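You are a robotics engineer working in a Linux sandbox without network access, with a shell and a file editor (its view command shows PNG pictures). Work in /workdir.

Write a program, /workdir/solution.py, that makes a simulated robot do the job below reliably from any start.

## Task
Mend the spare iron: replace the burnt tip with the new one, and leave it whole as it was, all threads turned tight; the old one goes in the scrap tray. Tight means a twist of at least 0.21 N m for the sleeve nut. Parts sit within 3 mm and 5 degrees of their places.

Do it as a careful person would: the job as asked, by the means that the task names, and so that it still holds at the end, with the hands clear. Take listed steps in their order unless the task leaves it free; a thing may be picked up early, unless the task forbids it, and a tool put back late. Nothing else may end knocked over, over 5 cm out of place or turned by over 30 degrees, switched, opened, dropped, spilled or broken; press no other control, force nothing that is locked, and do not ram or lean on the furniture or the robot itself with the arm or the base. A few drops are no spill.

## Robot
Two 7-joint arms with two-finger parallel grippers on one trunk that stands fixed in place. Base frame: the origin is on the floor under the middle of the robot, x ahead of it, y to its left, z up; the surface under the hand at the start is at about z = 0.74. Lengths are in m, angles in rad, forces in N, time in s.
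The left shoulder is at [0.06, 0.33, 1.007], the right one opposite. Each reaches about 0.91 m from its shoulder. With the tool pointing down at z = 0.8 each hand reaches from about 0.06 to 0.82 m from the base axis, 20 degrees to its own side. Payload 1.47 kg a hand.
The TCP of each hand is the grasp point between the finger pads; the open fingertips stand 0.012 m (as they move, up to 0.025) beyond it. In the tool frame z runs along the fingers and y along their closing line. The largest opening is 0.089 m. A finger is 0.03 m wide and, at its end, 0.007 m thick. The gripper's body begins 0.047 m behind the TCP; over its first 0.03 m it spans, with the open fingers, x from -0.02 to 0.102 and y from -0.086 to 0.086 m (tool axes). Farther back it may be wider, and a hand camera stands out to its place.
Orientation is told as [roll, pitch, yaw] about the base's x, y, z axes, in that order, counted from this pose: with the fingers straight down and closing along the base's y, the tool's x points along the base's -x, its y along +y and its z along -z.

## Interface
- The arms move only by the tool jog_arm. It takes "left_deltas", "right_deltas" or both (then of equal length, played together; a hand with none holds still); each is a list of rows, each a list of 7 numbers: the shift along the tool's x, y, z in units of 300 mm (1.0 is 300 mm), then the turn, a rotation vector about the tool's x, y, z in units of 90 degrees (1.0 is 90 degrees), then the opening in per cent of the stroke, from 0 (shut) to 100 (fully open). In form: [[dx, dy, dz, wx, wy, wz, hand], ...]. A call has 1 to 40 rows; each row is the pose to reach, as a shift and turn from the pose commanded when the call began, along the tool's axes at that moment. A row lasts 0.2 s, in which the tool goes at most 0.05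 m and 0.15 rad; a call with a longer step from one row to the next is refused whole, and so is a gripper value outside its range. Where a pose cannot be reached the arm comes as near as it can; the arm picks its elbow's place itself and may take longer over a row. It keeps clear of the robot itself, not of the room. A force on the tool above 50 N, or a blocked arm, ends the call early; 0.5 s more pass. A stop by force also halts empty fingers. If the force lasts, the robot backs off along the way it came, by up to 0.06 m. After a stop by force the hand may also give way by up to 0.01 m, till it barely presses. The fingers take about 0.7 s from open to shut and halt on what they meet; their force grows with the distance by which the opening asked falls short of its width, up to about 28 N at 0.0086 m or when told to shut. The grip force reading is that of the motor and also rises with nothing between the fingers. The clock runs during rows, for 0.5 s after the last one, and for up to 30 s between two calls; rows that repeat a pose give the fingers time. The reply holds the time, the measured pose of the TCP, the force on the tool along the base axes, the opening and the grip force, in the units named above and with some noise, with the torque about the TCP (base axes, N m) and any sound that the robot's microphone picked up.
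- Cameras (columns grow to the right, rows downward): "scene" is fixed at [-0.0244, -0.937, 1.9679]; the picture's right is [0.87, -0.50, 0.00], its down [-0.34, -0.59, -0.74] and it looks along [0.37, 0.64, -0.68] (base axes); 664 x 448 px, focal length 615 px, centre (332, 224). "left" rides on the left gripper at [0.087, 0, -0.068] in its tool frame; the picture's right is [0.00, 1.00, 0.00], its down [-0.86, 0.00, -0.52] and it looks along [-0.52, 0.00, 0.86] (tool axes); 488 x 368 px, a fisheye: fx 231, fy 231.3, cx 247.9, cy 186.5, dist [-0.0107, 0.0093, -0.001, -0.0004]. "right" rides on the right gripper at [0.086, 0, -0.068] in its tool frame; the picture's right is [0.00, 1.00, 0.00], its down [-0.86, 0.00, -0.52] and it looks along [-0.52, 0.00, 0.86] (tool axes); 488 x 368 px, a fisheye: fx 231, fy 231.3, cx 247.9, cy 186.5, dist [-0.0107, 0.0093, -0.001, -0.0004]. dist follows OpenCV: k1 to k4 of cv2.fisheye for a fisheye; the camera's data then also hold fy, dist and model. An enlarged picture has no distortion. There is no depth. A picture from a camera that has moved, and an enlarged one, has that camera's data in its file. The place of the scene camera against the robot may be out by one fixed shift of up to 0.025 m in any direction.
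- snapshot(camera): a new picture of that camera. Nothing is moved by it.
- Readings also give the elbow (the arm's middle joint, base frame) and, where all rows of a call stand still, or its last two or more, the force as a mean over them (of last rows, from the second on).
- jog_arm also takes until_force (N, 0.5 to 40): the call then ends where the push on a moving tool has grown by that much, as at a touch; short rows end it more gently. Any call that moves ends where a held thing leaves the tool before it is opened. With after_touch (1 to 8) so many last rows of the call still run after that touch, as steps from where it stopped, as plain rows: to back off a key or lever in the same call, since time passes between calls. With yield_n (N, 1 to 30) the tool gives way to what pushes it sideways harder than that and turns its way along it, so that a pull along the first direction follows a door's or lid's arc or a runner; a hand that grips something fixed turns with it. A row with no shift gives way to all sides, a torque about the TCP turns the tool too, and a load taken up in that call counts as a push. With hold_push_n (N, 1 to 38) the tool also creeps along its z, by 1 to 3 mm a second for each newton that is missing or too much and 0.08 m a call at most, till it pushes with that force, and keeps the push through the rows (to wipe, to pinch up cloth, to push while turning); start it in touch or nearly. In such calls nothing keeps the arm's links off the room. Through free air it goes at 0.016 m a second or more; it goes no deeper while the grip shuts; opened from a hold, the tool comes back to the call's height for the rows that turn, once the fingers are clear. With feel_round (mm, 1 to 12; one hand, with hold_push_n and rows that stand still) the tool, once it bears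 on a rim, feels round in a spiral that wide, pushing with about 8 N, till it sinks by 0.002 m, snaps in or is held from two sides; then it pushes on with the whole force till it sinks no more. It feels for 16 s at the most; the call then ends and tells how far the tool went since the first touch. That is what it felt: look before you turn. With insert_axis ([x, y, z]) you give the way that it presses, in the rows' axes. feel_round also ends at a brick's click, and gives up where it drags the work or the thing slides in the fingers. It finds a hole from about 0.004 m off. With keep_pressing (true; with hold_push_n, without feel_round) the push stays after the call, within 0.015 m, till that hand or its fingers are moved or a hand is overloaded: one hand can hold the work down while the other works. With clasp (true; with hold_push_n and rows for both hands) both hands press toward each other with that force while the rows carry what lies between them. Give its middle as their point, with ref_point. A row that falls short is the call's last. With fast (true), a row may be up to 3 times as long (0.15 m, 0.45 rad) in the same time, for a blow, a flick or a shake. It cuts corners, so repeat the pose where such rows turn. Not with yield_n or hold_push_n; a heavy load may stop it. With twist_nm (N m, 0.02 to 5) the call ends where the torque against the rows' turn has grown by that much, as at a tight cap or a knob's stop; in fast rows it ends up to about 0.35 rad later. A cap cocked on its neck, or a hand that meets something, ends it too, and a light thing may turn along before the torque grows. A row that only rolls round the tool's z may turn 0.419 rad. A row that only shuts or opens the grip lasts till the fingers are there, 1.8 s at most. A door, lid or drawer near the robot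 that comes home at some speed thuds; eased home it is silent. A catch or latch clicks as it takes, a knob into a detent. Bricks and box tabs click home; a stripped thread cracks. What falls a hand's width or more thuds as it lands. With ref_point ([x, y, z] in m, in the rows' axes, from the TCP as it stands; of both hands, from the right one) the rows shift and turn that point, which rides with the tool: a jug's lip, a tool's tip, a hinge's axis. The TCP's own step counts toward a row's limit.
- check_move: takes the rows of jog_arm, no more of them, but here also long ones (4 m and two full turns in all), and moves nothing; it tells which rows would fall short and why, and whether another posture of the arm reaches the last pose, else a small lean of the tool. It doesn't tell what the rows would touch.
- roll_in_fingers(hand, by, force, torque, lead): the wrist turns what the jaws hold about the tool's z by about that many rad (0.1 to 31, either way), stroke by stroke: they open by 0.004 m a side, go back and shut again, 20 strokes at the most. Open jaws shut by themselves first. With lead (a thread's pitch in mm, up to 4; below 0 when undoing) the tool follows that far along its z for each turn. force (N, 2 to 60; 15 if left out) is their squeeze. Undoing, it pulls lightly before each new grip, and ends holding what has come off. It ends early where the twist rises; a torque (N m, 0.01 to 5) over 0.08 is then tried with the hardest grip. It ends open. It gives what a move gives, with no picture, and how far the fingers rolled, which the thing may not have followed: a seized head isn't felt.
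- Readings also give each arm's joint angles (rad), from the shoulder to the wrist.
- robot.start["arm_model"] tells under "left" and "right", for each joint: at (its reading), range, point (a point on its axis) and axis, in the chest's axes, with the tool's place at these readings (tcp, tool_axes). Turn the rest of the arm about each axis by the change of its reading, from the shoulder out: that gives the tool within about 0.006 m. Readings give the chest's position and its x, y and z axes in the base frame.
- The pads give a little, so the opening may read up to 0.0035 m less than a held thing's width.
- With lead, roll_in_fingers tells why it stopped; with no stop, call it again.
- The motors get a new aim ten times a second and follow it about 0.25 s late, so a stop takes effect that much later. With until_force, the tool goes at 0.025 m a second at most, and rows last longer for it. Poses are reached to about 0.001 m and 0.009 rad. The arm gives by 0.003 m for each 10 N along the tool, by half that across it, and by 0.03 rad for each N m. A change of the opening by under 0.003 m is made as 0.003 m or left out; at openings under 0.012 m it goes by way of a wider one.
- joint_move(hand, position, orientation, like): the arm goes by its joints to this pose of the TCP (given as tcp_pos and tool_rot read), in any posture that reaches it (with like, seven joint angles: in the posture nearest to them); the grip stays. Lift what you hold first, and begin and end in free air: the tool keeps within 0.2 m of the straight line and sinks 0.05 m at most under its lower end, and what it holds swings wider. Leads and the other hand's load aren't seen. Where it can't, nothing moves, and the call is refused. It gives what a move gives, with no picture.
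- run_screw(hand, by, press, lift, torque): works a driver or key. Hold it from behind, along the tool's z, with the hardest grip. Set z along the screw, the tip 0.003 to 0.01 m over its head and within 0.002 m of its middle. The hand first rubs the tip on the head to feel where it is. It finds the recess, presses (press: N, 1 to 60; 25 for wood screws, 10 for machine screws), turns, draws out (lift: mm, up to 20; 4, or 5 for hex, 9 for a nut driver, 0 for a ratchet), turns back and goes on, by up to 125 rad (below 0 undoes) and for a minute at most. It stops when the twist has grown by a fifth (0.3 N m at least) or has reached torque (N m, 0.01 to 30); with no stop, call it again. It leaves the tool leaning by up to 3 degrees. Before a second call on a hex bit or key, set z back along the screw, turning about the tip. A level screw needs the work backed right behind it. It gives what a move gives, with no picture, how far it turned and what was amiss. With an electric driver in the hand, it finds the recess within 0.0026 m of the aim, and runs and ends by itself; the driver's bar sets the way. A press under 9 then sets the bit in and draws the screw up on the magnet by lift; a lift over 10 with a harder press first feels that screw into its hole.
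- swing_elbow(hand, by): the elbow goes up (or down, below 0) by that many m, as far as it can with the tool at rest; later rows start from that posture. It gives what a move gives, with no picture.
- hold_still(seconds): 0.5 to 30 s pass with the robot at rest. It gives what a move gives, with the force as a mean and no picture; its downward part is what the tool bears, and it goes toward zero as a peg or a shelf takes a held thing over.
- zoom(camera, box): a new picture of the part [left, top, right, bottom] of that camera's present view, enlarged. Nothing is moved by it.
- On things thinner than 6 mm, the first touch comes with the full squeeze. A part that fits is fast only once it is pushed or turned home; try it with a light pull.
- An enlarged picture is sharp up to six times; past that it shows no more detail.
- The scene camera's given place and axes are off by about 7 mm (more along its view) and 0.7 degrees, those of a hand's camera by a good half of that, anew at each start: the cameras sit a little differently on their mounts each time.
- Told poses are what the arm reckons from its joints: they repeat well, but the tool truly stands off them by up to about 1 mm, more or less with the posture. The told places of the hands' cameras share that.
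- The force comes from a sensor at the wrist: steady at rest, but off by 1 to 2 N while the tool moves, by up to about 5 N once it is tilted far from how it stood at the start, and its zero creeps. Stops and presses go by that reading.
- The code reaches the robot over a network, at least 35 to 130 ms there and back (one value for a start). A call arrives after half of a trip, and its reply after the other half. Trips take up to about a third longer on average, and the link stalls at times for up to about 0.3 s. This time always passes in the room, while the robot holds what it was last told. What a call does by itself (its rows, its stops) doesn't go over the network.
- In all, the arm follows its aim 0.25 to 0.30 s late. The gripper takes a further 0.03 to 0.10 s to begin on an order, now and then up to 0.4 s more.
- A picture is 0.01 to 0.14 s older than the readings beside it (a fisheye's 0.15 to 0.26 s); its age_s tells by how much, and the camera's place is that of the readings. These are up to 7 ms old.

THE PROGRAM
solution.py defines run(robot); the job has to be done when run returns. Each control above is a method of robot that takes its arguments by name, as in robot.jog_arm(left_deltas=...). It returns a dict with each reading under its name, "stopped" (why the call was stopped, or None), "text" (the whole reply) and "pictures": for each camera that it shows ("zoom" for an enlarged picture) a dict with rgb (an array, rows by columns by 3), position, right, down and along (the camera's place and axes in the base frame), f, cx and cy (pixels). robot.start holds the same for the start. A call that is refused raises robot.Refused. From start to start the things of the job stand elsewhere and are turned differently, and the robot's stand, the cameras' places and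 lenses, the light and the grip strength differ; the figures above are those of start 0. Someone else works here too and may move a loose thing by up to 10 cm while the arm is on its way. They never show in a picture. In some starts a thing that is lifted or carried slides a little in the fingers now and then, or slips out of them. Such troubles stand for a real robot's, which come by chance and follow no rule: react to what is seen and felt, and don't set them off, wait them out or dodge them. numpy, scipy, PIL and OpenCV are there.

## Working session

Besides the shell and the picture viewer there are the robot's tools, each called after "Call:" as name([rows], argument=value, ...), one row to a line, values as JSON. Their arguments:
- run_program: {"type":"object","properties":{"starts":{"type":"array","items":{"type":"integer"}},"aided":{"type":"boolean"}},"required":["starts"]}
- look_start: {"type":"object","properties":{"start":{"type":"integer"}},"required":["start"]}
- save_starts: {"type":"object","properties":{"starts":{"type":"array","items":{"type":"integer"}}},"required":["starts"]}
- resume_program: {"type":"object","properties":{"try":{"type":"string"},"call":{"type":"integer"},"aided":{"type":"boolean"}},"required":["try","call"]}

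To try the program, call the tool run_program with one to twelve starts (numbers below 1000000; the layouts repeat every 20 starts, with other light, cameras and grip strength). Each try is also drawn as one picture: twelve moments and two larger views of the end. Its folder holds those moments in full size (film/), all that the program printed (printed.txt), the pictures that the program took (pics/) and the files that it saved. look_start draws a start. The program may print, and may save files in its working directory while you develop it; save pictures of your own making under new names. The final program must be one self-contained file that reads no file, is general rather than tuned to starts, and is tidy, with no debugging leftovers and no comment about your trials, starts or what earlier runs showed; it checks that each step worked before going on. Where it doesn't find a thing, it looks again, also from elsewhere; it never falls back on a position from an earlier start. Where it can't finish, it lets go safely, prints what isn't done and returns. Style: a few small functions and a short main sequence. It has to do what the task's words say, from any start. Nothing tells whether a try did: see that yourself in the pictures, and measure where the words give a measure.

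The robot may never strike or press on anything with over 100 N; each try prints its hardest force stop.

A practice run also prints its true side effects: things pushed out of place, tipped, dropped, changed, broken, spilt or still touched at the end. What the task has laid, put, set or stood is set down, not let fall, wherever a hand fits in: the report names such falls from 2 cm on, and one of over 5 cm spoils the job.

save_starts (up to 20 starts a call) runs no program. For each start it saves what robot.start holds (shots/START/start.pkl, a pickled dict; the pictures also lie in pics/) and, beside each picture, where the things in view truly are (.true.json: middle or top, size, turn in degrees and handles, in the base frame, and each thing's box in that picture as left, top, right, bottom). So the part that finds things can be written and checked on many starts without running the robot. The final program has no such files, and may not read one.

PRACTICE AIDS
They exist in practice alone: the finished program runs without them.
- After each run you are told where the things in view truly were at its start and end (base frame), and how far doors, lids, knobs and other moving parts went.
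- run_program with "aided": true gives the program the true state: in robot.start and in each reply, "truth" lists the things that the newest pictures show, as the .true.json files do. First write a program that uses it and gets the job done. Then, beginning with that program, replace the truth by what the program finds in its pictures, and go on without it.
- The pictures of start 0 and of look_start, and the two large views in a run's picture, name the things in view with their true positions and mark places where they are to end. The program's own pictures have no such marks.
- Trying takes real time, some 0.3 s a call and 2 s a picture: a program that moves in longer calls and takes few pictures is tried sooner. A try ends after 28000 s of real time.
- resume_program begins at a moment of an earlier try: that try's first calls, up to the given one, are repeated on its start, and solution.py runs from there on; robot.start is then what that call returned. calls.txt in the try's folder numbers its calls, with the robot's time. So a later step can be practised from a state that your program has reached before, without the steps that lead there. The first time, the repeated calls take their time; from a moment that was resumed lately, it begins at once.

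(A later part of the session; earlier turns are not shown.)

Call:
run_program(starts=[100,101,102,103,104,105,106,107,108,109])

```text
start 100: the program ran to its end; ended at 509 s after 304 calls; force stops 0; side effects: none; picture: runs/026_start100/film.png
truly, at the start (base frame, m): new tip middle [0.552, -0.034, 0.783], turned -87.0 degrees; tip sleeve middle [0.505, 0.04, 0.851], turned -90.0 degrees; sleeve nut middle [0.505, 0.04, 0.829], turned -90.0 degrees; burnt tip middle [0.505, 0.04, 0.861], turned -90.0 degrees; scrap tray top [0.47, 0.178, 0.744], turned -90.0 degrees; scrap tray middle [0.47, 0.178, 0.753], turned -90.0 degrees; power supply switch middle [0.578, -0.229, 0.782], turned to -12.0 degrees (shut -12.0, open 12.0); black test lead middle [0.417, -0.29, 0.743]; tip stand middle [0.592, -0.031, 0.751], turned 3.0 degrees; black plug middle [0.518, -0.259, 0.746], turned -90.0 degrees; black plug middle [0.524, -0.321, 0.746], turned -90.0 degrees; power supply middle [0.65, -0.278, 0.792], turned -90.0 degrees
truly, at the end (base frame, m): new tip middle [0.505, 0.04, 0.861], turned -86.0 degrees; tip sleeve middle [0.505, 0.04, 0.85], turned -86.0 degrees; sleeve nut middle [0.505, 0.04, 0.829], turned 55.0 degrees; burnt tip middle [0.47, 0.18, 0.75], turned -91.0 degrees; scrap tray top [0.47, 0.178, 0.744], turned -90.0 degrees; tip stand middle [0.592, -0.031, 0.751], turned 3.0 degrees; scrap tray middle [0.47, 0.178, 0.753], turned -90.0 degrees; leaflet middle [0.792, 0.053, 0.873], turned -89.0 degrees; power supply switch middle [0.578, -0.229, 0.782], turned to -12.0 degrees (shut -12.0, open 12.0); black plug middle [0.518, -0.259, 0.746], turned -90.0 degrees; power supply middle [0.65, -0.278, 0.792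], turned -90.0 degrees
truly, parts that move: power supply switch turns from -12 (shut) to 12 (open) degrees: -12 at the start, -12 to -12 on the way, -12 at the end
the sleeve nut slipped out of the fingers
The iron has its new tip and is tight.

start 101: the program ran to its end; ended at 486 s after 291 calls; force stops 0; side effects: none; picture: runs/026_start101/film.png
truly, at the start (base frame, m): new tip middle [0.466, -0.124, 0.783], turned -57.0 degrees; tip sleeve middle [0.455, 0.04, 0.851], turned -90.0 degrees; sleeve nut middle [0.455, 0.04, 0.829], turned -90.0 degrees; burnt tip middle [0.455, 0.04, 0.861], turned -90.0 degrees; scrap tray top [0.42, 0.178, 0.744], turned -90.0 degrees; scrap tray middle [0.42, 0.178, 0.753], turned -90.0 degrees; power supply switch middle [0.528, -0.229, 0.782], turned to -12.0 degrees (shut -12.0, open 12.0); tip stand middle [0.499, -0.102, 0.751], turned 33.0 degrees; black plug middle [0.468, -0.259, 0.746], turned -90.0 degrees; black test lead middle [0.367, -0.29, 0.743]; power supply middle [0.6, -0.278, 0.792], turned -90.0 degrees; black plug middle [0.474, -0.321, 0.746], turned -90.0 degrees; leaflet middle [0.696, 0.025, 0.873], turned -90.0 degrees
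truly, at the end (base frame, m): new tip middle [0.455, 0.04, 0.861], turned -56.0 degrees; tip sleeve middle [0.455, 0.04, 0.85], turned -89.0 degrees; sleeve nut middle [0.455, 0.04, 0.829], turned 36.0 degrees; burnt tip middle [0.421, 0.179, 0.75], turned -88.0 degrees; scrap tray top [0.42, 0.178, 0.744], turned -90.0 degrees; leaflet middle [0.696, 0.025, 0.873], turned -90.0 degrees; scrap tray middle [0.42, 0.178, 0.753], turned -90.0 degrees; tip stand middle [0.499, -0.102, 0.751], turned 33.0 degrees; power supply switch middle [0.528, -0.229, 0.782], turned to -12.0 degrees (shut -12.0, open 12.0); black plug middle [0.468, -0.259, 0.746], turned -90.0 degrees; power supply middle [0.6, -0.278, 0.792], turned -90.0 degrees
truly, parts that move: power supply switch turns from -12 (shut) to 12 (open) degrees: -12 at the start, -12 to -12 on the way, -12 at the end
The iron has its new tip and is tight.

start 102: the program ran to its end; ended at 495 s after 292 calls; force stops 0; side effects: none; picture: runs/026_start102/film.png
truly, at the start (base frame, m): new tip middle [0.378, -0.156, 0.783], turned -108.0 degrees; tip sleeve middle [0.405, -0.01, 0.851], turned -90.0 degrees; sleeve nut middle [0.405, -0.01, 0.829], turned -90.0 degrees; burnt tip middle [0.405, -0.01, 0.861], turned -90.0 degrees; scrap tray top [0.296, -0.035, 0.744], turned 169.0 degrees; power supply switch middle [0.478, -0.279, 0.782], turned to -12.0 degrees (shut -12.0, open 12.0); power supply middle [0.55, -0.328, 0.792], turned -90.0 degrees; black plug middle [0.418, -0.309, 0.746], turned -90.0 degrees; tip stand middle [0.416, -0.169, 0.751], turned -18.0 degrees; black plug middle [0.424, -0.371, 0.746], turned -90.0 degrees; black test lead middle [0.317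, -0.34, 0.743]; scrap tray middle [0.296, -0.035, 0.753], turned 169.0 degrees; red plug middle [0.425, -0.432, 0.746], turned -90.0 degrees; leaflet middle [0.658, -0.031, 0.873], turned -89.0 degrees; red test lead middle [0.317, -0.462, 0.743]; red plug middle [0.417, -0.494, 0.746], turned -90.0 degrees
truly, at the end (base frame, m): new tip middle [0.405, -0.009, 0.861], turned -105.0 degrees; tip sleeve middle [0.405, -0.01, 0.85], turned -85.0 degrees; sleeve nut middle [0.405, -0.01, 0.829], turned 27.0 degrees; burnt tip middle [0.298, -0.034, 0.75], turned -45.0 degrees; scrap tray top [0.296, -0.035, 0.744], turned 169.0 degrees; scrap tray middle [0.296, -0.035, 0.753], turned 169.0 degrees; leaflet middle [0.658, -0.031, 0.873], turned -89.0 degrees; tip stand middle [0.416, -0.169, 0.751], turned -18.0 degrees; power supply switch middle [0.478, -0.279, 0.782], turned to -12.0 degrees (shut -12.0, open 12.0); black plug middle [0.418, -0.309, 0.746], turned -90.0 degrees; power supply middle [0.55, -0.328, 0.792], turned -90.0 degrees
truly, parts that move: power supply switch turns from -12 (shut) to 12 (open) degrees: -12 at the start, -12 to -12 on the way, -12 at the end
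The iron has its new tip and is tight.

start 103: the program ran to its end; ended at 493 s after 292 calls; force stops 0; side effects: none; picture: runs/026_start103/film.png
truly, at the start (base frame, m): new tip middle [0.488, -0.146, 0.783], turned -88.0 degrees; tip sleeve middle [0.455, -0.06, 0.851], turned -90.0 degrees; sleeve nut middle [0.455, -0.06, 0.829], turned -90.0 degrees; burnt tip middle [0.455, -0.06, 0.861], turned -90.0 degrees; scrap tray top [0.42, 0.078, 0.744], turned -90.0 degrees; scrap tray middle [0.42, 0.078, 0.753], turned -90.0 degrees; power supply switch middle [0.528, -0.329, 0.782], turned to -12.0 degrees (shut -12.0, open 12.0); black plug middle [0.468, -0.359, 0.746], turned -90.0 degrees; black test lead middle [0.367, -0.39, 0.743]; power supply middle [0.6, -0.378, 0.792], turned -90.0 degrees; tip stand middle [0.528, -0.145, 0.751], turned 2.0 degrees; black plug middle [0.474, -0.421, 0.746], turned -90.0 degrees; red plug middle [0.475, -0.482, 0.746], turned -90.0 degrees; red test lead middle [0.367, -0.512, 0.743]
truly, at the end (base frame, m): new tip middle [0.455, -0.06, 0.861], turned -78.0 degrees; tip sleeve middle [0.455, -0.06, 0.85], turned -80.0 degrees; sleeve nut middle [0.455, -0.06, 0.829], turned 15.0 degrees; burnt tip middle [0.421, 0.077, 0.75], turned -72.0 degrees; scrap tray top [0.42, 0.078, 0.744], turned -90.0 degrees; tip stand middle [0.528, -0.145, 0.751], turned 2.0 degrees; scrap tray middle [0.42, 0.078, 0.753], turned -90.0 degrees; leaflet middle [0.714, -0.084, 0.873], turned -90.0 degrees; power supply switch middle [0.528, -0.329, 0.782], turned to -12.0 degrees (shut -12.0, open 12.0); black plug middle [0.468, -0.359, 0.746], turned -90.0 degrees; power supply middle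 [0.6, -0.378, 0.792], turned -90.0 degrees
truly, parts that move: power supply switch turns from -12 (shut) to 12 (open) degrees: -12 at the start, -12 to -12 on the way, -12 at the end
The iron has its new tip and is tight.

start 104: the program ran to its end; ended at 481 s after 288 calls; force stops 0; side effects: none; picture: runs/026_start104/film.png
truly, at the start (base frame, m): new tip middle [0.3, 0.021, 0.783], turned -75.0 degrees; tip sleeve middle [0.455, 0.09, 0.851], turned -90.0 degrees; sleeve nut middle [0.455, 0.09, 0.829], turned -90.0 degrees; burnt tip middle [0.455, 0.09, 0.861], turned -90.0 degrees; scrap tray top [0.545, 0.049, 0.744], turned -108.0 degrees; power supply switch middle [0.528, -0.179, 0.782], turned to -12.0 degrees (shut -12.0, open 12.0); tip stand middle [0.338, 0.031, 0.751], turned 15.0 degrees; black plug middle [0.468, -0.209, 0.746], turned -90.0 degrees; black test lead middle [0.367, -0.24, 0.743]; black plug middle [0.474, -0.271, 0.746], turned -90.0 degrees; power supply middle [0.6, -0.228, 0.792], turned -90.0 degrees; scrap tray middle [0.545, 0.049, 0.753], turned -108.0 degrees; red plug middle [0.475, -0.332, 0.746], turned -90.0 degrees; red test lead middle [0.367, -0.362, 0.743]; red plug middle [0.467, -0.394, 0.746], turned -90.0 degrees
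truly, at the end (base frame, m): new tip middle [0.455, 0.09, 0.861], turned -75.0 degrees; tip sleeve middle [0.455, 0.09, 0.85], turned -96.0 degrees; sleeve nut middle [0.455, 0.09, 0.829], turned 22.0 degrees; burnt tip middle [0.544, 0.05, 0.75], turned -35.0 degrees; scrap tray top [0.545, 0.049, 0.744], turned -108.0 degrees; scrap tray middle [0.545, 0.049, 0.753], turned -108.0 degrees; tip stand middle [0.338, 0.031, 0.751], turned 15.0 degrees; leaflet middle [0.745, 0.074, 0.873], turned -87.0 degrees; power supply switch middle [0.528, -0.179, 0.782], turned to -12.0 degrees (shut -12.0, open 12.0); black plug middle [0.468, -0.209, 0.746], turned -90.0 degrees; power supply middle [0.6, -0.228, 0.792], turned -90.0 degrees
truly, parts that move: power supply switch turns from -12 (shut) to 12 (open) degrees: -12 at the start, -12 to -12 on the way, -12 at the end
The iron has its new tip and is tight.

start 105: the program ran to its end; ended at 484 s after 294 calls; force stops 0; side effects: none; picture: runs/026_start105/film.png
truly, at the start (base frame, m): new tip middle [0.503, -0.061, 0.783], turned -63.0 degrees; tip sleeve middle [0.455, 0.04, 0.851], turned -90.0 degrees; sleeve nut middle [0.455, 0.04, 0.829], turned -90.0 degrees; burnt tip middle [0.455, 0.04, 0.861], turned -90.0 degrees; scrap tray top [0.359, 0.029, 0.744], turned -173.0 degrees; power supply switch middle [0.528, -0.23, 0.782], turned to -12.0 degrees (shut -12.0, open 12.0); scrap tray middle [0.359, 0.029, 0.753], turned -173.0 degrees; black test lead middle [0.366, -0.29, 0.743]; black plug middle [0.468, -0.259, 0.746], turned -90.0 degrees; black plug middle [0.474, -0.321, 0.746], turned -90.0 degrees; power supply middle [0.6, -0.278, 0.792], turned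 -90.0 degrees; tip stand middle [0.538, -0.043, 0.751], turned 27.0 degrees
truly, at the end (base frame, m): new tip middle [0.455, 0.04, 0.861], turned -63.0 degrees; tip sleeve middle [0.455, 0.04, 0.85], turned -88.0 degrees; sleeve nut middle [0.455, 0.04, 0.829], turned 37.0 degrees; burnt tip middle [0.361, 0.031, 0.75], turned -46.0 degrees; scrap tray top [0.359, 0.029, 0.744], turned -173.0 degrees; scrap tray middle [0.359, 0.029, 0.753], turned -173.0 degrees; tip stand middle [0.538, -0.043, 0.751], turned 27.0 degrees; leaflet middle [0.747, 0.049, 0.873], turned -91.0 degrees; power supply switch middle [0.528, -0.23, 0.782], turned to -12.0 degrees (shut -12.0, open 12.0); black plug middle [0.468, -0.259, 0.746], turned -90.0 degrees; power supply middle [0.6, -0.278, 0.792], turned -90.0 degrees
truly, parts that move: power supply switch turns from -12 (shut) to 12 (open) degrees: -12 at the start, -12 to -12 on the way, -12 at the end
The iron has its new tip and is tight.

start 106: the program ran to its end; ended at 519 s after 308 calls; force stops 0; side effects: none; picture: runs/026_start106/film.png
truly, at the start (base frame, m): new tip middle [0.409, -0.232, 0.783], turned -67.0 degrees; tip sleeve middle [0.405, -0.06, 0.851], turned -90.0 degrees; sleeve nut middle [0.405, -0.06, 0.829], turned -90.0 degrees; burnt tip middle [0.405, -0.06, 0.861], turned -90.0 degrees; scrap tray top [0.37, 0.078, 0.744], turned -90.0 degrees; power supply switch middle [0.478, -0.329, 0.782], turned to -12.0 degrees (shut -12.0, open 12.0); tip stand middle [0.446, -0.216, 0.751], turned 23.0 degrees; black plug middle [0.418, -0.359, 0.746], turned -90.0 degrees; power supply middle [0.55, -0.378, 0.792], turned -90.0 degrees; black test lead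 middle [0.317, -0.39, 0.743]; black plug middle [0.424, -0.421, 0.746], turned -90.0 degrees; scrap tray middle [0.37, 0.078, 0.753], turned -90.0 degrees; red plug middle [0.425, -0.482, 0.746], turned -90.0 degrees; leaflet middle [0.689, -0.054, 0.873], turned -86.0 degrees; red test lead middle [0.317, -0.512, 0.743]; red plug middle [0.417, -0.544, 0.746], turned -90.0 degrees
truly, at the end (base frame, m): new tip middle [0.405, -0.06, 0.861], turned -67.0 degrees; tip sleeve middle [0.405, -0.06, 0.85], turned -99.0 degrees; sleeve nut middle [0.405, -0.06, 0.829], turned -85.0 degrees; burnt tip middle [0.371, 0.077, 0.75], turned -67.0 degrees; scrap tray top [0.37, 0.078, 0.744], turned -90.0 degrees; scrap tray middle [0.37, 0.078, 0.753], turned -90.0 degrees; tip stand middle [0.446, -0.216, 0.751], turned 23.0 degrees; leaflet middle [0.689, -0.054, 0.873], turned -86.0 degrees; power supply switch middle [0.478, -0.329, 0.782], turned to -12.0 degrees (shut -12.0, open 12.0); black plug middle [0.418, -0.359, 0.746], turned -90.0 degrees; power supply middle [0.55, -0.378, 0.792], turned -90.0 degrees
truly, parts that move: power supply switch turns from -12 (shut) to 12 (open) degrees: -12 at the start, -12 to -12 on the way, -12 at the end
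the sleeve nut slipped out of the fingers
The iron has its new tip and is tight.

start 107: the program ran to its end; ended at 462 s after 289 calls; force stops 0; side effects: none; picture: runs/026_start107/film.png
truly, at the start (base frame, m): new tip middle [0.322, -0.149, 0.783], turned -53.0 degrees; tip sleeve middle [0.455, -0.06, 0.851], turned -90.0 degrees; sleeve nut middle [0.455, -0.06, 0.829], turned -90.0 degrees; burnt tip middle [0.455, -0.06, 0.861], turned -90.0 degrees; scrap tray top [0.42, 0.078, 0.744], turned -90.0 degrees; power supply switch middle [0.528, -0.329, 0.782], turned to -12.0 degrees (shut -12.0, open 12.0); scrap tray middle [0.42, 0.078, 0.753], turned -90.0 degrees; tip stand middle [0.354, -0.125, 0.751], turned 37.0 degrees; black plug middle [0.468, -0.359, 0.746], turned -90.0 degrees; black test lead middle [0.367, -0.39, 0.743]; power supply middle [0.6, -0.378, 0.792], turned -90.0 degrees; black plug middle [0.474, -0.421, 0.746], turned -90.0 degrees; leaflet middle [0.676, -0.067, 0.873], turned -81.0 degrees; red plug middle [0.475, -0.482, 0.746], turned -90.0 degrees; red test lead middle [0.367, -0.512, 0.743]
truly, at the end (base frame, m): new tip middle [0.455, -0.06, 0.861], turned -50.0 degrees; tip sleeve middle [0.455, -0.059, 0.85], turned -88.0 degrees; sleeve nut middle [0.455, -0.06, 0.829], turned 17.0 degrees; burnt tip middle [0.42, 0.077, 0.75], turned -83.0 degrees; scrap tray top [0.42, 0.078, 0.744], turned -90.0 degrees; leaflet middle [0.676, -0.067, 0.873], turned -81.0 degrees; tip stand middle [0.354, -0.125, 0.751], turned 37.0 degrees; scrap tray middle [0.42, 0.078, 0.753], turned -90.0 degrees; power supply switch middle [0.528, -0.329, 0.782], turned to -12.0 degrees (shut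 -12.0, open 12.0); black plug middle [0.468, -0.359, 0.746], turned -90.0 degrees; power supply middle [0.6, -0.378, 0.792], turned -90.0 degrees
truly, parts that move: power supply switch turns from -12 (shut) to 12 (open) degrees: -12 at the start, -12 to -12 on the way, -12 at the end
The iron has its new tip and is tight.

start 108: the program ran to its end; ended at 500 s after 291 calls; force stops 0; side effects: none; picture: runs/026_start108/film.png
truly, at the start (base frame, m): new tip middle [0.398, -0.126, 0.783], turned -108.0 degrees; tip sleeve middle [0.455, -0.06, 0.851], turned -90.0 degrees; sleeve nut middle [0.455, -0.06, 0.829], turned -90.0 degrees; burnt tip middle [0.455, -0.06, 0.861], turned -90.0 degrees; scrap tray top [0.42, 0.078, 0.744], turned -90.0 degrees; scrap tray middle [0.42, 0.078, 0.753], turned -90.0 degrees; tip stand middle [0.436, -0.139, 0.751], turned -18.0 degrees; power supply switch middle [0.528, -0.329, 0.782], turned to -12.0 degrees (shut -12.0, open 12.0); black test lead middle [0.367, -0.39, 0.743]; black plug middle [0.468, -0.359, 0.746], turned -90.0 degrees
truly, at the end (base frame, m): new tip middle [0.455, -0.06, 0.861], turned -106.0 degrees; tip sleeve middle [0.455, -0.06, 0.85], turned -99.0 degrees; sleeve nut middle [0.455, -0.06, 0.829], turned 21.0 degrees; burnt tip middle [0.42, 0.076, 0.75], turned -72.0 degrees; scrap tray top [0.42, 0.078, 0.744], turned -90.0 degrees; tip stand middle [0.436, -0.139, 0.751], turned -18.0 degrees; leaflet middle [0.701, -0.064, 0.873], turned -89.0 degrees; scrap tray middle [0.42, 0.078, 0.753], turned -90.0 degrees; power supply switch middle [0.528, -0.329, 0.782], turned to -12.0 degrees (shut -12.0, open 12.0); black plug middle [0.468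, -0.359, 0.746], turned -90.0 degrees; power supply middle [0.6, -0.378, 0.792], turned -90.0 degrees
truly, parts that move: power supply switch turns from -12 (shut) to 12 (open) degrees: -12 at the start, -12 to -12 on the way, -12 at the end
The iron has its new tip and is tight.

start 109: the program ran to its end; ended at 510 s after 297 calls; force stops 0; side effects: none; picture: runs/026_start109/film.png
truly, at the start (base frame, m): new tip middle [0.301, -0.115, 0.783], turned -122.0 degrees; tip sleeve middle [0.405, 0.04, 0.851], turned -90.0 degrees; sleeve nut middle [0.405, 0.04, 0.829], turned -90.0 degrees; burnt tip middle [0.405, 0.04, 0.861], turned -90.0 degrees; scrap tray top [0.37, 0.178, 0.744], turned -90.0 degrees; power supply switch middle [0.478, -0.229, 0.782], turned to -12.0 degrees (shut -12.0, open 12.0); tip stand middle [0.335, -0.136, 0.751], turned -32.0 degrees; scrap tray middle [0.37, 0.178, 0.753], turned -90.0 degrees; black plug middle [0.418, -0.259, 0.746], turned -90.0 degrees; leaflet middle [0.595, 0.033, 0.873], turned -90.0 degrees; power supply middle [0.55, -0.278, 0.792], turned -90.0 degrees; black test lead middle [0.317, -0.29, 0.743]; black plug middle [0.424, -0.321, 0.746], turned -90.0 degrees
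truly, at the end (base frame, m): new tip middle [0.405, 0.04, 0.861], turned -128.0 degrees; tip sleeve middle [0.405, 0.04, 0.85], turned -77.0 degrees; sleeve nut middle [0.405, 0.04, 0.829], turned 23.0 degrees; burnt tip middle [0.371, 0.177, 0.75], turned -141.0 degrees; scrap tray top [0.37, 0.178, 0.744], turned -90.0 degrees; leaflet middle [0.595, 0.033, 0.873], turned -90.0 degrees; scrap tray middle [0.37, 0.178, 0.753], turned -90.0 degrees; tip stand middle [0.335, -0.136, 0.751], turned -32.0 degrees; power supply switch middle [0.478, -0.229, 0.782], turned to -12.0 degrees (shut -12.0, open 12.0); black plug middle [0.418, -0.259, 0.746], turned -90.0 degrees; power supply middle [0.55, -0.278, 0.792], turned -90.0 degrees
truly, parts that move: power supply switch turns from -12 (shut) to 12 (open) degrees: -12 at the start, -12 to -12 on the way, -12 at the end
The iron has its new tip and is tight.
```

View /workdir/runs/026_start100/film.png

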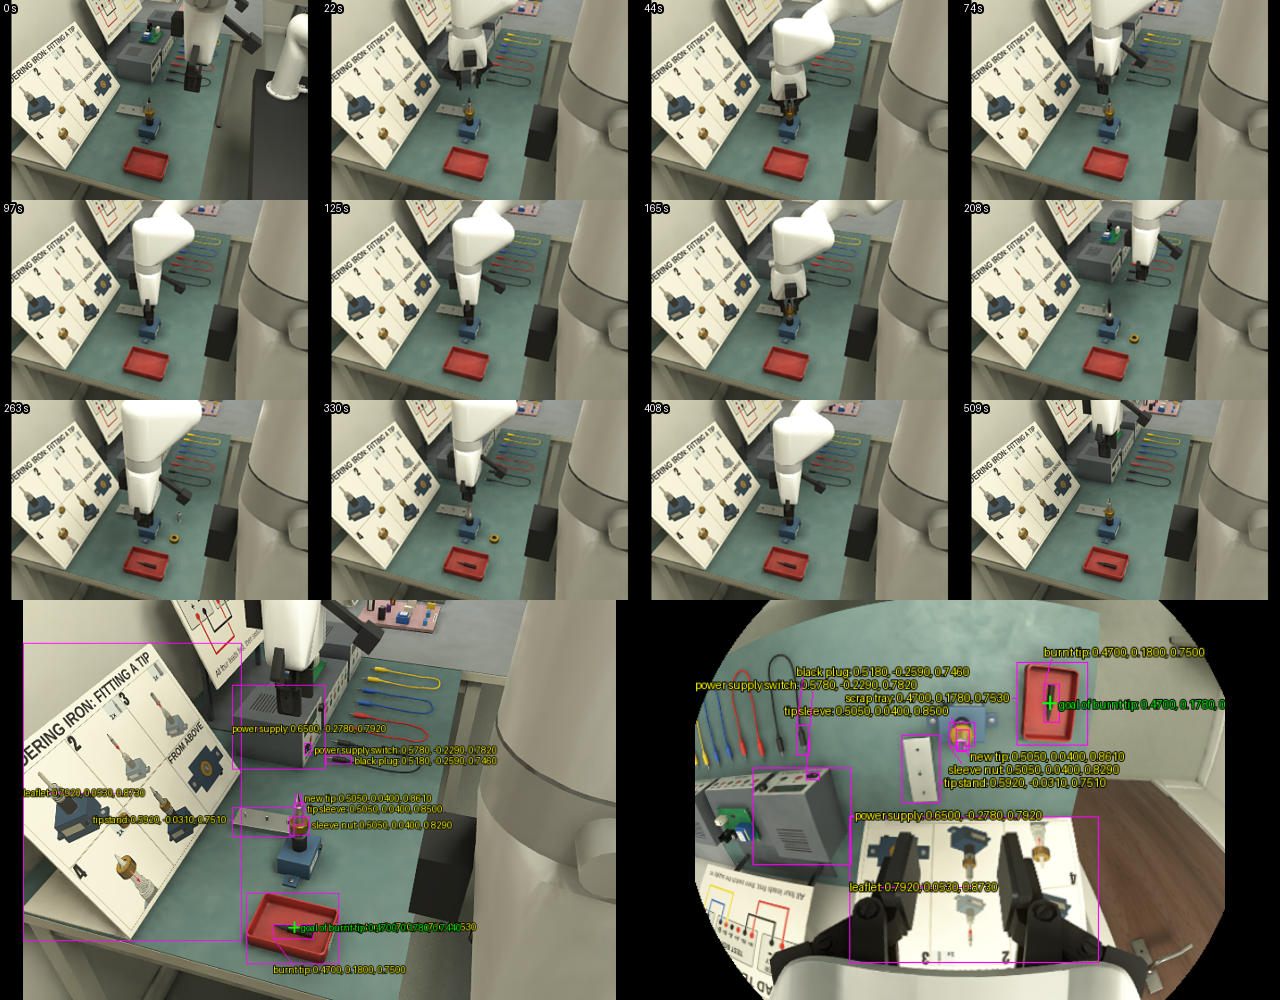

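```bash
cd /workdir; ls runs/026_start100; for n in 100 106; do echo == $n; grep -n -i -E 'left the|slip|thud|stop' runs/026_start$n/calls.txt | head -20; done; tail -25 runs/026_start100/calls.txt | cut -c1-220
```

```text
calls.txt
film
film.png
pics
printed.txt
solution.py
== 100
== 106
280 449.0 s jog_arm
281 451.8 s jog_arm
282 452.6 s jog_arm
283 453.8 s jog_arm
284 456.6 s jog_arm
285 457.9 s jog_arm
286 460.7 s jog_arm
287 461.5 s jog_arm
288 462.7 s jog_arm
289 465.5 s jog_arm
290 466.9 s jog_arm
291 469.8 s jog_arm
292 470.7 s jog_arm
293 471.9 s jog_arm
294 473.9 s jog_arm
295 486.7 s roll_in_fingers
296 498.5 s roll_in_fingers
297 499.5 s jog_arm
298 502.3 s jog_arm
299 503.3 s jog_arm
300 505.1 s jog_arm
301 506.3 s jog_arm
302 506.4 s zoom
303 507.4 s jog_arm
304 509.0 s jog_arm
```

Call:
run_program(starts=[110,111,112,113,114,115,116,117,118,119])

```text
start 110: the program ran to its end; ended at 533 s after 312 calls; force stops 0; side effects: none; picture: runs/027_start110/film.png
truly, at the start (base frame, m): new tip middle [0.415, -0.126, 0.783], turned -112.0 degrees; tip sleeve middle [0.505, -0.01, 0.851], turned -90.0 degrees; sleeve nut middle [0.505, -0.01, 0.829], turned -90.0 degrees; burnt tip middle [0.505, -0.01, 0.861], turned -90.0 degrees; scrap tray top [0.47, 0.128, 0.744], turned -90.0 degrees; tip stand middle [0.452, -0.141, 0.751], turned -22.0 degrees; power supply switch middle [0.578, -0.279, 0.782], turned to -12.0 degrees (shut -12.0, open 12.0); black plug middle [0.518, -0.309, 0.746], turned -90.0 degrees; black test lead middle [0.417, -0.34, 0.743]; black plug middle [0.524, -0.371, 0.746], turned -90.0 degrees; power supply middle [0.65, -0.328, 0.792], turned -90.0 degrees; scrap tray middle [0.47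, 0.128, 0.753], turned -90.0 degrees; red plug middle [0.525, -0.432, 0.746], turned -90.0 degrees; red test lead middle [0.417, -0.462, 0.743]; leaflet middle [0.736, -0.007, 0.873], turned -94.0 degrees; red plug middle [0.517, -0.494, 0.746], turned -90.0 degrees
truly, at the end (base frame, m): new tip middle [0.505, -0.01, 0.861], turned -107.0 degrees; tip sleeve middle [0.505, -0.01, 0.85], turned -177.0 degrees; sleeve nut middle [0.505, -0.01, 0.829], turned 32.0 degrees; burnt tip middle [0.469, 0.127, 0.75], turned -95.0 degrees; scrap tray top [0.47, 0.128, 0.744], turned -90.0 degrees; leaflet middle [0.736, -0.007, 0.873], turned -94.0 degrees; tip stand middle [0.452, -0.141, 0.751], turned -22.0 degrees; scrap tray middle [0.47, 0.128, 0.753], turned -90.0 degrees; power supply switch middle [0.578, -0.279, 0.782], turned to -12.0 degrees (shut -12.0, open 12.0); black plug middle [0.518, -0.309, 0.746], turned -90.0 degrees; power supply middle [0.65, -0.328, 0.792], turned -90.0 degrees
truly, parts that move: power supply switch turns from -12 (shut) to 12 (open) degrees: -12 at the start, -12 to -12 on the way, -12 at the end
the sleeve nut is not where it was
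The iron has its new tip and is tight.

start 111: the program ran to its end; ended at 499 s after 296 calls; force stops 0; side effects: none; picture: runs/027_start111/film.png
truly, at the start (base frame, m): new tip middle [0.549, -0.198, 0.783], turned -60.0 degrees; tip sleeve middle [0.505, -0.06, 0.851], turned -90.0 degrees; sleeve nut middle [0.505, -0.06, 0.829], turned -90.0 degrees; burnt tip middle [0.505, -0.06, 0.861], turned -90.0 degrees; scrap tray top [0.424, -0.075, 0.744], turned -167.0 degrees; scrap tray middle [0.424, -0.075, 0.753], turned -167.0 degrees; black test lead middle [0.417, -0.39, 0.743]; power supply switch middle [0.578, -0.329, 0.782], turned to -12.0 degrees (shut -12.0, open 12.0); black plug middle [0.518, -0.359, 0.746], turned -90.0 degrees; black plug middle [0.524, -0.421, 0.746], turned -90.0 degrees
truly, at the end (base frame, m): new tip middle [0.505, -0.06, 0.861], turned -56.0 degrees; tip sleeve middle [0.505, -0.06, 0.85], turned -89.0 degrees; sleeve nut middle [0.505, -0.06, 0.829], turned 35.0 degrees; burnt tip middle [0.424, -0.077, 0.75], turned -51.0 degrees; scrap tray top [0.424, -0.075, 0.744], turned -167.0 degrees; scrap tray middle [0.424, -0.075, 0.753], turned -167.0 degrees; tip stand middle [0.583, -0.178, 0.751], turned 30.0 degrees; leaflet middle [0.8, -0.047, 0.873], turned -91.0 degrees; power supply switch middle [0.578, -0.329, 0.782], turned to -12.0 degrees (shut -12.0, open 12.0); black plug middle [0.518, -0.359, 0.746], turned -90.0 degrees; power supply middle [0.65, -0.378, 0.792], turned -90.0 degrees
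truly, parts that move: power supply switch turns from -12 (shut) to 12 (open) degrees: -12 at the start, -12 to -12 on the way, -12 at the end
The iron has its new tip and is tight.

start 112: the program ran to its end; ended at 494 s after 289 calls; force stops 0; side effects: none; picture: runs/027_start112/film.png
truly, at the start (base frame, m): new tip middle [0.339, -0.081, 0.783], turned -77.0 degrees; tip sleeve middle [0.405, 0.09, 0.851], turned -90.0 degrees; sleeve nut middle [0.405, 0.09, 0.829], turned -90.0 degrees; burnt tip middle [0.405, 0.09, 0.861], turned -90.0 degrees; scrap tray top [0.321, 0.066, 0.744], turned 26.0 degrees; power supply switch middle [0.478, -0.179, 0.782], turned to -12.0 degrees (shut -12.0, open 12.0); tip stand middle [0.378, -0.073, 0.751], turned 13.0 degrees; black plug middle [0.418, -0.209, 0.746], turned -90.0 degrees; power supply middle [0.55, -0.228, 0.792], turned -90.0 degrees; scrap tray middle [0.321, 0.066, 0.753], turned 26.0 degrees; black test lead middle [0.317, -0.24, 0.743]; black plug middle [0.424, -0.271, 0.746], turned -90.0 degrees; red plug middle [0.425, -0.332, 0.746], turned -90.0 degrees; red test lead middle [0.317, -0.362, 0.743]
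truly, at the end (base frame, m): new tip middle [0.405, 0.09, 0.861], turned -77.0 degrees; tip sleeve middle [0.405, 0.09, 0.85], turned -98.0 degrees; sleeve nut middle [0.405, 0.09, 0.829], turned 15.0 degrees; burnt tip middle [0.323, 0.067, 0.75], turned -39.0 degrees; scrap tray top [0.321, 0.066, 0.744], turned 26.0 degrees; scrap tray middle [0.321, 0.066, 0.753], turned 26.0 degrees; tip stand middle [0.378, -0.073, 0.751], turned 13.0 degrees; leaflet middle [0.694, 0.079, 0.873], turned -92.0 degrees; power supply switch middle [0.478, -0.179, 0.782], turned to -12.0 degrees (shut -12.0, open 12.0); black plug middle [0.418, -0.209, 0.746], turned -90.0 degrees; power supply middle [0.55, -0.228, 0.792], turned -90.0 degrees
truly, parts that move: power supply switch turns from -12 (shut) to 12 (open) degrees: -12 at the start, -12 to -12 on the way, -12 at the end
The iron has its new tip and is tight.

start 113: the program ran to its end; ended at 502 s after 296 calls; force stops 0; side effects: none; picture: runs/027_start113/film.png
truly, at the start (base frame, m): new tip middle [0.344, -0.165, 0.783], turned -102.0 degrees; tip sleeve middle [0.405, -0.01, 0.851], turned -90.0 degrees; sleeve nut middle [0.405, -0.01, 0.829], turned -90.0 degrees; burnt tip middle [0.405, -0.01, 0.861], turned -90.0 degrees; scrap tray top [0.37, 0.128, 0.744], turned -90.0 degrees; scrap tray middle [0.37, 0.128, 0.753], turned -90.0 degrees; leaflet middle [0.596, -0.019, 0.873], turned -95.0 degrees; power supply switch middle [0.478, -0.28, 0.782], turned to -12.0 degrees (shut -12.0, open 12.0); tip stand middle [0.384, -0.173, 0.751], turned -12.0 degrees; black plug middle [0.418, -0.309, 0.746], turned -90.0 degrees; black test lead middle [0.316, -0.34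, 0.743]; power supply middle [0.55, -0.328, 0.792], turned -90.0 degrees; black plug middle [0.424, -0.371, 0.746], turned -90.0 degrees
truly, at the end (base frame, m): new tip middle [0.405, -0.01, 0.861], turned -105.0 degrees; tip sleeve middle [0.405, -0.01, 0.85], turned -85.0 degrees; sleeve nut middle [0.405, -0.01, 0.829], turned 19.0 degrees; burnt tip middle [0.373, 0.129, 0.749], turned -63.0 degrees; scrap tray top [0.37, 0.128, 0.744], turned -90.0 degrees; leaflet middle [0.596, -0.019, 0.873], turned -95.0 degrees; scrap tray middle [0.37, 0.128, 0.753], turned -90.0 degrees; tip stand middle [0.384, -0.173, 0.751], turned -12.0 degrees; power supply switch middle [0.478, -0.28, 0.782], turned to -12.0 degrees (shut -12.0, open 12.0); black plug middle [0.418, -0.309, 0.746], turned -90.0 degrees; power supply middle [0.55, -0.328, 0.792], turned -90.0 degrees
truly, parts that move: power supply switch turns from -12 (shut) to 12 (open) degrees: -12 at the start, -12 to -12 on the way, -12 at the end
The iron has its new tip and is tight.

start 114: the program ran to its end; ended at 479 s after 291 calls; force stops 0; side effects: none; picture: runs/027_start114/film.png
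truly, at the start (base frame, m): new tip middle [0.443, -0.109, 0.783], turned -63.0 degrees; tip sleeve middle [0.405, 0.04, 0.851], turned -90.0 degrees; sleeve nut middle [0.405, 0.04, 0.829], turned -90.0 degrees; burnt tip middle [0.405, 0.04, 0.861], turned -90.0 degrees; scrap tray top [0.37, 0.178, 0.744], turned -90.0 degrees; power supply switch middle [0.478, -0.229, 0.782], turned to -12.0 degrees (shut -12.0, open 12.0); scrap tray middle [0.37, 0.178, 0.753], turned -90.0 degrees; black plug middle [0.418, -0.259, 0.746], turned -90.0 degrees; tip stand middle [0.478, -0.09, 0.751], turned 27.0 degrees; power supply middle [0.55, -0.278, 0.792], turned -90.0 degrees; black test lead middle [0.317, -0.29, 0.743]; black plug middle [0.424, -0.321, 0.746], turned -90.0 degrees; red plug middle [0.425, -0.382, 0.746], turned -90.0 degrees; red test lead middle [0.317, -0.412, 0.743]
truly, at the end (base frame, m): new tip middle [0.405, 0.04, 0.861], turned -64.0 degrees; tip sleeve middle [0.405, 0.04, 0.85], turned -74.0 degrees; sleeve nut middle [0.405, 0.04, 0.829], turned 20.0 degrees; burnt tip middle [0.372, 0.177, 0.75], turned -83.0 degrees; scrap tray top [0.37, 0.178, 0.744], turned -90.0 degrees; scrap tray middle [0.37, 0.178, 0.753], turned -90.0 degrees; tip stand middle [0.478, -0.09, 0.751], turned 27.0 degrees; leaflet middle [0.689, 0.043, 0.873], turned -89.0 degrees; power supply switch middle [0.478, -0.229, 0.782], turned to -12.0 degrees (shut -12.0, open 12.0); black plug middle [0.418, -0.259, 0.746], turned -90.0 degrees; power supply middle [0.55, -0.278, 0.792], turned -90.0 degrees
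truly, parts that move: power supply switch turns from -12 (shut) to 12 (open) degrees: -12 at the start, -12 to -12 on the way, -12 at the end
The iron has its new tip and is tight.

start 115: the program ran to its end; ended at 801 s after 423 calls; force stops 0; side effects: none; picture: runs/027_start115/film.png
truly, at the start (base frame, m): new tip middle [0.548, -0.153, 0.783], turned -12.0 degrees; tip sleeve middle [0.506, 0.067, 0.851], turned -45.0 degrees; sleeve nut middle [0.506, 0.067, 0.829], turned -45.0 degrees; burnt tip middle [0.506, 0.067, 0.861], turned -45.0 degrees; scrap tray top [0.383, 0.14, 0.744], turned -45.0 degrees; leaflet middle [0.648, 0.198, 0.873], turned -52.0 degrees; scrap tray middle [0.383, 0.14, 0.753], turned -45.0 degrees; tip stand middle [0.556, -0.114, 0.751], turned 78.0 degrees
truly, at the end (base frame, m): new tip middle [0.506, 0.067, 0.861], turned -41.0 degrees; tip sleeve middle [0.506, 0.067, 0.85], turned -39.0 degrees; sleeve nut middle [0.506, 0.067, 0.829], turned 74.0 degrees; burnt tip middle [0.381, 0.139, 0.75], turned -50.0 degrees; scrap tray top [0.383, 0.14, 0.744], turned -45.0 degrees; leaflet middle [0.648, 0.198, 0.873], turned -52.0 degrees; scrap tray middle [0.383, 0.14, 0.753], turned -45.0 degrees; tip stand middle [0.556, -0.114, 0.751], turned 78.0 degrees; power supply switch middle [0.748, -0.072, 0.782], turned to -12.0 degrees (shut -12.0, open 12.0); black plug middle [0.726, -0.135, 0.746], turned -45.0 degrees; power supply middle [0.833, -0.055, 0.792], turned -45.0 degrees
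truly, parts that move: power supply switch turns from -12 (shut) to 12 (open) degrees: -12 at the start, -12 to -12 on the way, -12 at the end
the new tip slipped out of the fingers
The iron has its new tip and is tight.

start 116: the program ran to its end; ended at 491 s after 291 calls; force stops 0; side effects: none; picture: runs/027_start116/film.png
truly, at the start (base frame, m): new tip middle [0.427, -0.059, 0.783], turned -116.0 degrees; tip sleeve middle [0.405, 0.09, 0.851], turned -90.0 degrees; sleeve nut middle [0.405, 0.09, 0.829], turned -90.0 degrees; burnt tip middle [0.405, 0.09, 0.861], turned -90.0 degrees; scrap tray top [0.37, 0.228, 0.744], turned -90.0 degrees; scrap tray middle [0.37, 0.228, 0.753], turned -90.0 degrees; power supply switch middle [0.478, -0.18, 0.782], turned to -12.0 degrees (shut -12.0, open 12.0); tip stand middle [0.463, -0.076, 0.751], turned -26.0 degrees; leaflet middle [0.7, 0.103, 0.873], turned -88.0 degrees; black plug middle [0.418, -0.209, 0.746], turned -90.0 degrees; power supply middle [0.55, -0.228, 0.792], turned -90.0 degrees; black test lead middle [0.316, -0.24, 0.743]; black plug middle [0.424, -0.271, 0.746], turned -90.0 degrees; red plug middle [0.425, -0.332, 0.746], turned -90.0 degrees
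truly, at the end (base frame, m): new tip middle [0.405, 0.09, 0.861], turned -116.0 degrees; tip sleeve middle [0.405, 0.09, 0.85], turned -97.0 degrees; sleeve nut middle [0.405, 0.09, 0.829], turned 23.0 degrees; burnt tip middle [0.367, 0.229, 0.75], turned -82.0 degrees; scrap tray top [0.37, 0.228, 0.744], turned -90.0 degrees; scrap tray middle [0.37, 0.228, 0.753], turned -90.0 degrees; tip stand middle [0.463, -0.076, 0.751], turned -26.0 degrees; leaflet middle [0.7, 0.103, 0.873], turned -88.0 degrees; power supply switch middle [0.478, -0.18, 0.782], turned to -12.0 degrees (shut -12.0, open 12.0); black plug middle [0.418, -0.209, 0.746], turned -90.0 degrees; power supply middle [0.55, -0.228, 0.792], turned -90.0 degrees
truly, parts that move: power supply switch turns from -12 (shut) to 12 (open) degrees: -12 at the start, -12 to -12 on the way, -12 at the end
The iron has its new tip and is tight.

start 117: the program ran to its end; ended at 498 s after 293 calls; force stops 0; side effects: none; picture: runs/027_start117/film.png
truly, at the start (base frame, m): new tip middle [0.274, -0.118, 0.783], turned -63.0 degrees; tip sleeve middle [0.405, 0.04, 0.851], turned -90.0 degrees; sleeve nut middle [0.405, 0.04, 0.829], turned -90.0 degrees; burnt tip middle [0.405, 0.04, 0.861], turned -90.0 degrees; scrap tray top [0.37, 0.178, 0.744], turned -90.0 degrees; power supply switch middle [0.478, -0.229, 0.782], turned to -12.0 degrees (shut -12.0, open 12.0); power supply middle [0.55, -0.278, 0.792], turned -90.0 degrees; leaflet middle [0.574, 0.04, 0.873], turned -85.0 degrees; black plug middle [0.418, -0.259, 0.746], turned -90.0 degrees; tip stand middle [0.309, -0.1, 0.751], turned 27.0 degrees; black plug middle [0.424, -0.321, 0.746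], turned -90.0 degrees; scrap tray middle [0.37, 0.178, 0.753], turned -90.0 degrees; black test lead middle [0.317, -0.29, 0.743]; red plug middle [0.425, -0.382, 0.746], turned -90.0 degrees; door lever middle [0.872, 0.512, 1.021], turned to -0.0 degrees (shut 0.0, open 40.0); red test lead middle [0.317, -0.412, 0.743]
truly, at the end (base frame, m): new tip middle [0.405, 0.04, 0.861], turned -63.0 degrees; tip sleeve middle [0.405, 0.04, 0.85], turned -81.0 degrees; sleeve nut middle [0.405, 0.04, 0.829], turned 16.0 degrees; burnt tip middle [0.37, 0.179, 0.75], turned -152.0 degrees; scrap tray top [0.37, 0.178, 0.744], turned -90.0 degrees; leaflet middle [0.574, 0.04, 0.873], turned -85.0 degrees; scrap tray middle [0.37, 0.178, 0.753], turned -90.0 degrees; tip stand middle [0.309, -0.1, 0.751], turned 27.0 degrees; power supply switch middle [0.478, -0.229, 0.782], turned to -12.0 degrees (shut -12.0, open 12.0); black plug middle [0.418, -0.259, 0.746], turned -90.0 degrees; power supply middle [0.55, -0.278, 0.792], turned -90.0 degrees
truly, parts that move: power supply switch turns from -12 (shut) to 12 (open) degrees: -12 at the start, -12 to -12 on the way, -12 at the end; door lever turns from 0 (shut) to 40 (open) degrees: -0 at the start, -0 to -0 on the way, -0 at the end
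The iron has its new tip and is tight.

start 118: the program ran to its end; ended at 474 s after 290 calls; force stops 0; side effects: none; picture: runs/027_start118/film.png
truly, at the start (base frame, m): new tip middle [0.319, -0.109, 0.783], turned -90.0 degrees; tip sleeve middle [0.405, -0.01, 0.851], turned -90.0 degrees; sleeve nut middle [0.405, -0.01, 0.829], turned -90.0 degrees; burnt tip middle [0.405, -0.01, 0.861], turned -90.0 degrees; scrap tray top [0.37, 0.128, 0.744], turned -90.0 degrees; power supply switch middle [0.478, -0.28, 0.782], turned to -12.0 degrees (shut -12.0, open 12.0); scrap tray middle [0.37, 0.128, 0.753], turned -90.0 degrees; tip stand middle [0.359, -0.109, 0.751], turned 0.0 degrees; black plug middle [0.418, -0.309, 0.746], turned -90.0 degrees; black test lead middle [0.316, -0.34, 0.743]; power supply middle [0.55, -0.328, 0.792], turned -90.0 degrees; black plug middle [0.424, -0.371, 0.746], turned -90.0 degrees; leaflet middle [0.632, -0.003, 0.873], turned -86.0 degrees; red plug middle [0.425, -0.432, 0.746], turned -90.0 degrees
truly, at the end (base frame, m): new tip middle [0.405, -0.01, 0.861], turned -89.0 degrees; tip sleeve middle [0.404, -0.01, 0.85], turned -92.0 degrees; sleeve nut middle [0.405, -0.01, 0.829], turned 17.0 degrees; burnt tip middle [0.371, 0.127, 0.75], turned -87.0 degrees; scrap tray top [0.37, 0.128, 0.744], turned -90.0 degrees; leaflet middle [0.632, -0.003, 0.873], turned -86.0 degrees; tip stand middle [0.359, -0.109, 0.751], turned 0.0 degrees; scrap tray middle [0.37, 0.128, 0.753], turned -90.0 degrees; power supply switch middle [0.478, -0.28, 0.782], turned to -12.0 degrees (shut -12.0, open 12.0); black plug middle [0.418, -0.309, 0.746], turned -90.0 degrees; power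 supply middle [0.55, -0.328, 0.792], turned -90.0 degrees
truly, parts that move: power supply switch turns from -12 (shut) to 12 (open) degrees: -12 at the start, -12 to -12 on the way, -12 at the end
The iron has its new tip and is tight.

start 119: the program ran to its end; ended at 474 s after 291 calls; force stops 0; side effects: none; picture: runs/027_start119/film.png
truly, at the start (base frame, m): new tip middle [0.311, -0.055, 0.783], turned -61.0 degrees; tip sleeve middle [0.455, 0.09, 0.851], turned -90.0 degrees; sleeve nut middle [0.455, 0.09, 0.829], turned -90.0 degrees; burnt tip middle [0.455, 0.09, 0.861], turned -90.0 degrees; scrap tray top [0.42, 0.228, 0.744], turned -90.0 degrees; scrap tray middle [0.42, 0.228, 0.753], turned -90.0 degrees; power supply switch middle [0.528, -0.18, 0.782], turned to -12.0 degrees (shut -12.0, open 12.0); tip stand middle [0.346, -0.036, 0.751], turned 29.0 degrees; black plug middle [0.468, -0.209, 0.746], turned -90.0 degrees; black test lead middle [0.366, -0.24, 0.743]; power supply middle [0.6, -0.228, 0.792], turned -90.0 degrees
truly, at the end (base frame, m): new tip middle [0.455, 0.09, 0.861], turned -61.0 degrees; tip sleeve middle [0.455, 0.09, 0.85], turned -80.0 degrees; sleeve nut middle [0.455, 0.09, 0.829], turned 34.0 degrees; burnt tip middle [0.421, 0.227, 0.75], turned -85.0 degrees; scrap tray top [0.42, 0.228, 0.744], turned -90.0 degrees; scrap tray middle [0.42, 0.228, 0.753], turned -90.0 degrees; tip stand middle [0.346, -0.036, 0.751], turned 29.0 degrees; leaflet middle [0.742, 0.085, 0.873], turned -96.0 degrees; power supply switch middle [0.528, -0.18, 0.782], turned to -12.0 degrees (shut -12.0, open 12.0); black plug middle [0.468, -0.209, 0.746], turned -90.0 degrees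; power supply middle [0.6, -0.228, 0.792], turned -90.0 degrees
truly, parts that move: power supply switch turns from -12 (shut) to 12 (open) degrees: -12 at the start, -12 to -12 on the way, -12 at the end
the sleeve nut slipped out of the fingers
The iron has its new tip and is tight.
```

```bash
cd /workdir; cat dev/exp4.py | head -60; for n in 026_start106 026_start100 027_start115 027_start119 027_start118; do tail -1 runs/$n/calls.txt; done; cmp solution.py dev/core.py && echo same
```

```text
def run(robot):
    robot=_Spy(robot); hand=Hand(robot)
    print(robot.start['right_joint angles'])
    robot.start={**robot.start,'right_tcp_pos':[0.4485,-0.1133,1.0534],'right_tool_rot':[0,0,0],'right_joint angles':[0.604,-0.119,-0.091,1.922,-0.01,1.339,-2.625]}
    for k in range(2):
        try: hand.travel(np.array([0.505,0.067,0.955]),0.0)
        except Trouble as e: print(e)
        print(hand.reply['right_joint angles'],hand.pos,hand.yaw)
    for yaw in (0,-2.4,-4.7):
        print([hand.reaches(Grip(np.array([0.5,-0.05,0.77]),yaw,t,0.01)) for t in (0,-0.52,0.52,1.047)])
308 519.4 s jog_arm
304 509.0 s jog_arm
423 801.4 s jog_arm
291 473.7 s jog_arm
290 474.5 s jog_arm
same
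```

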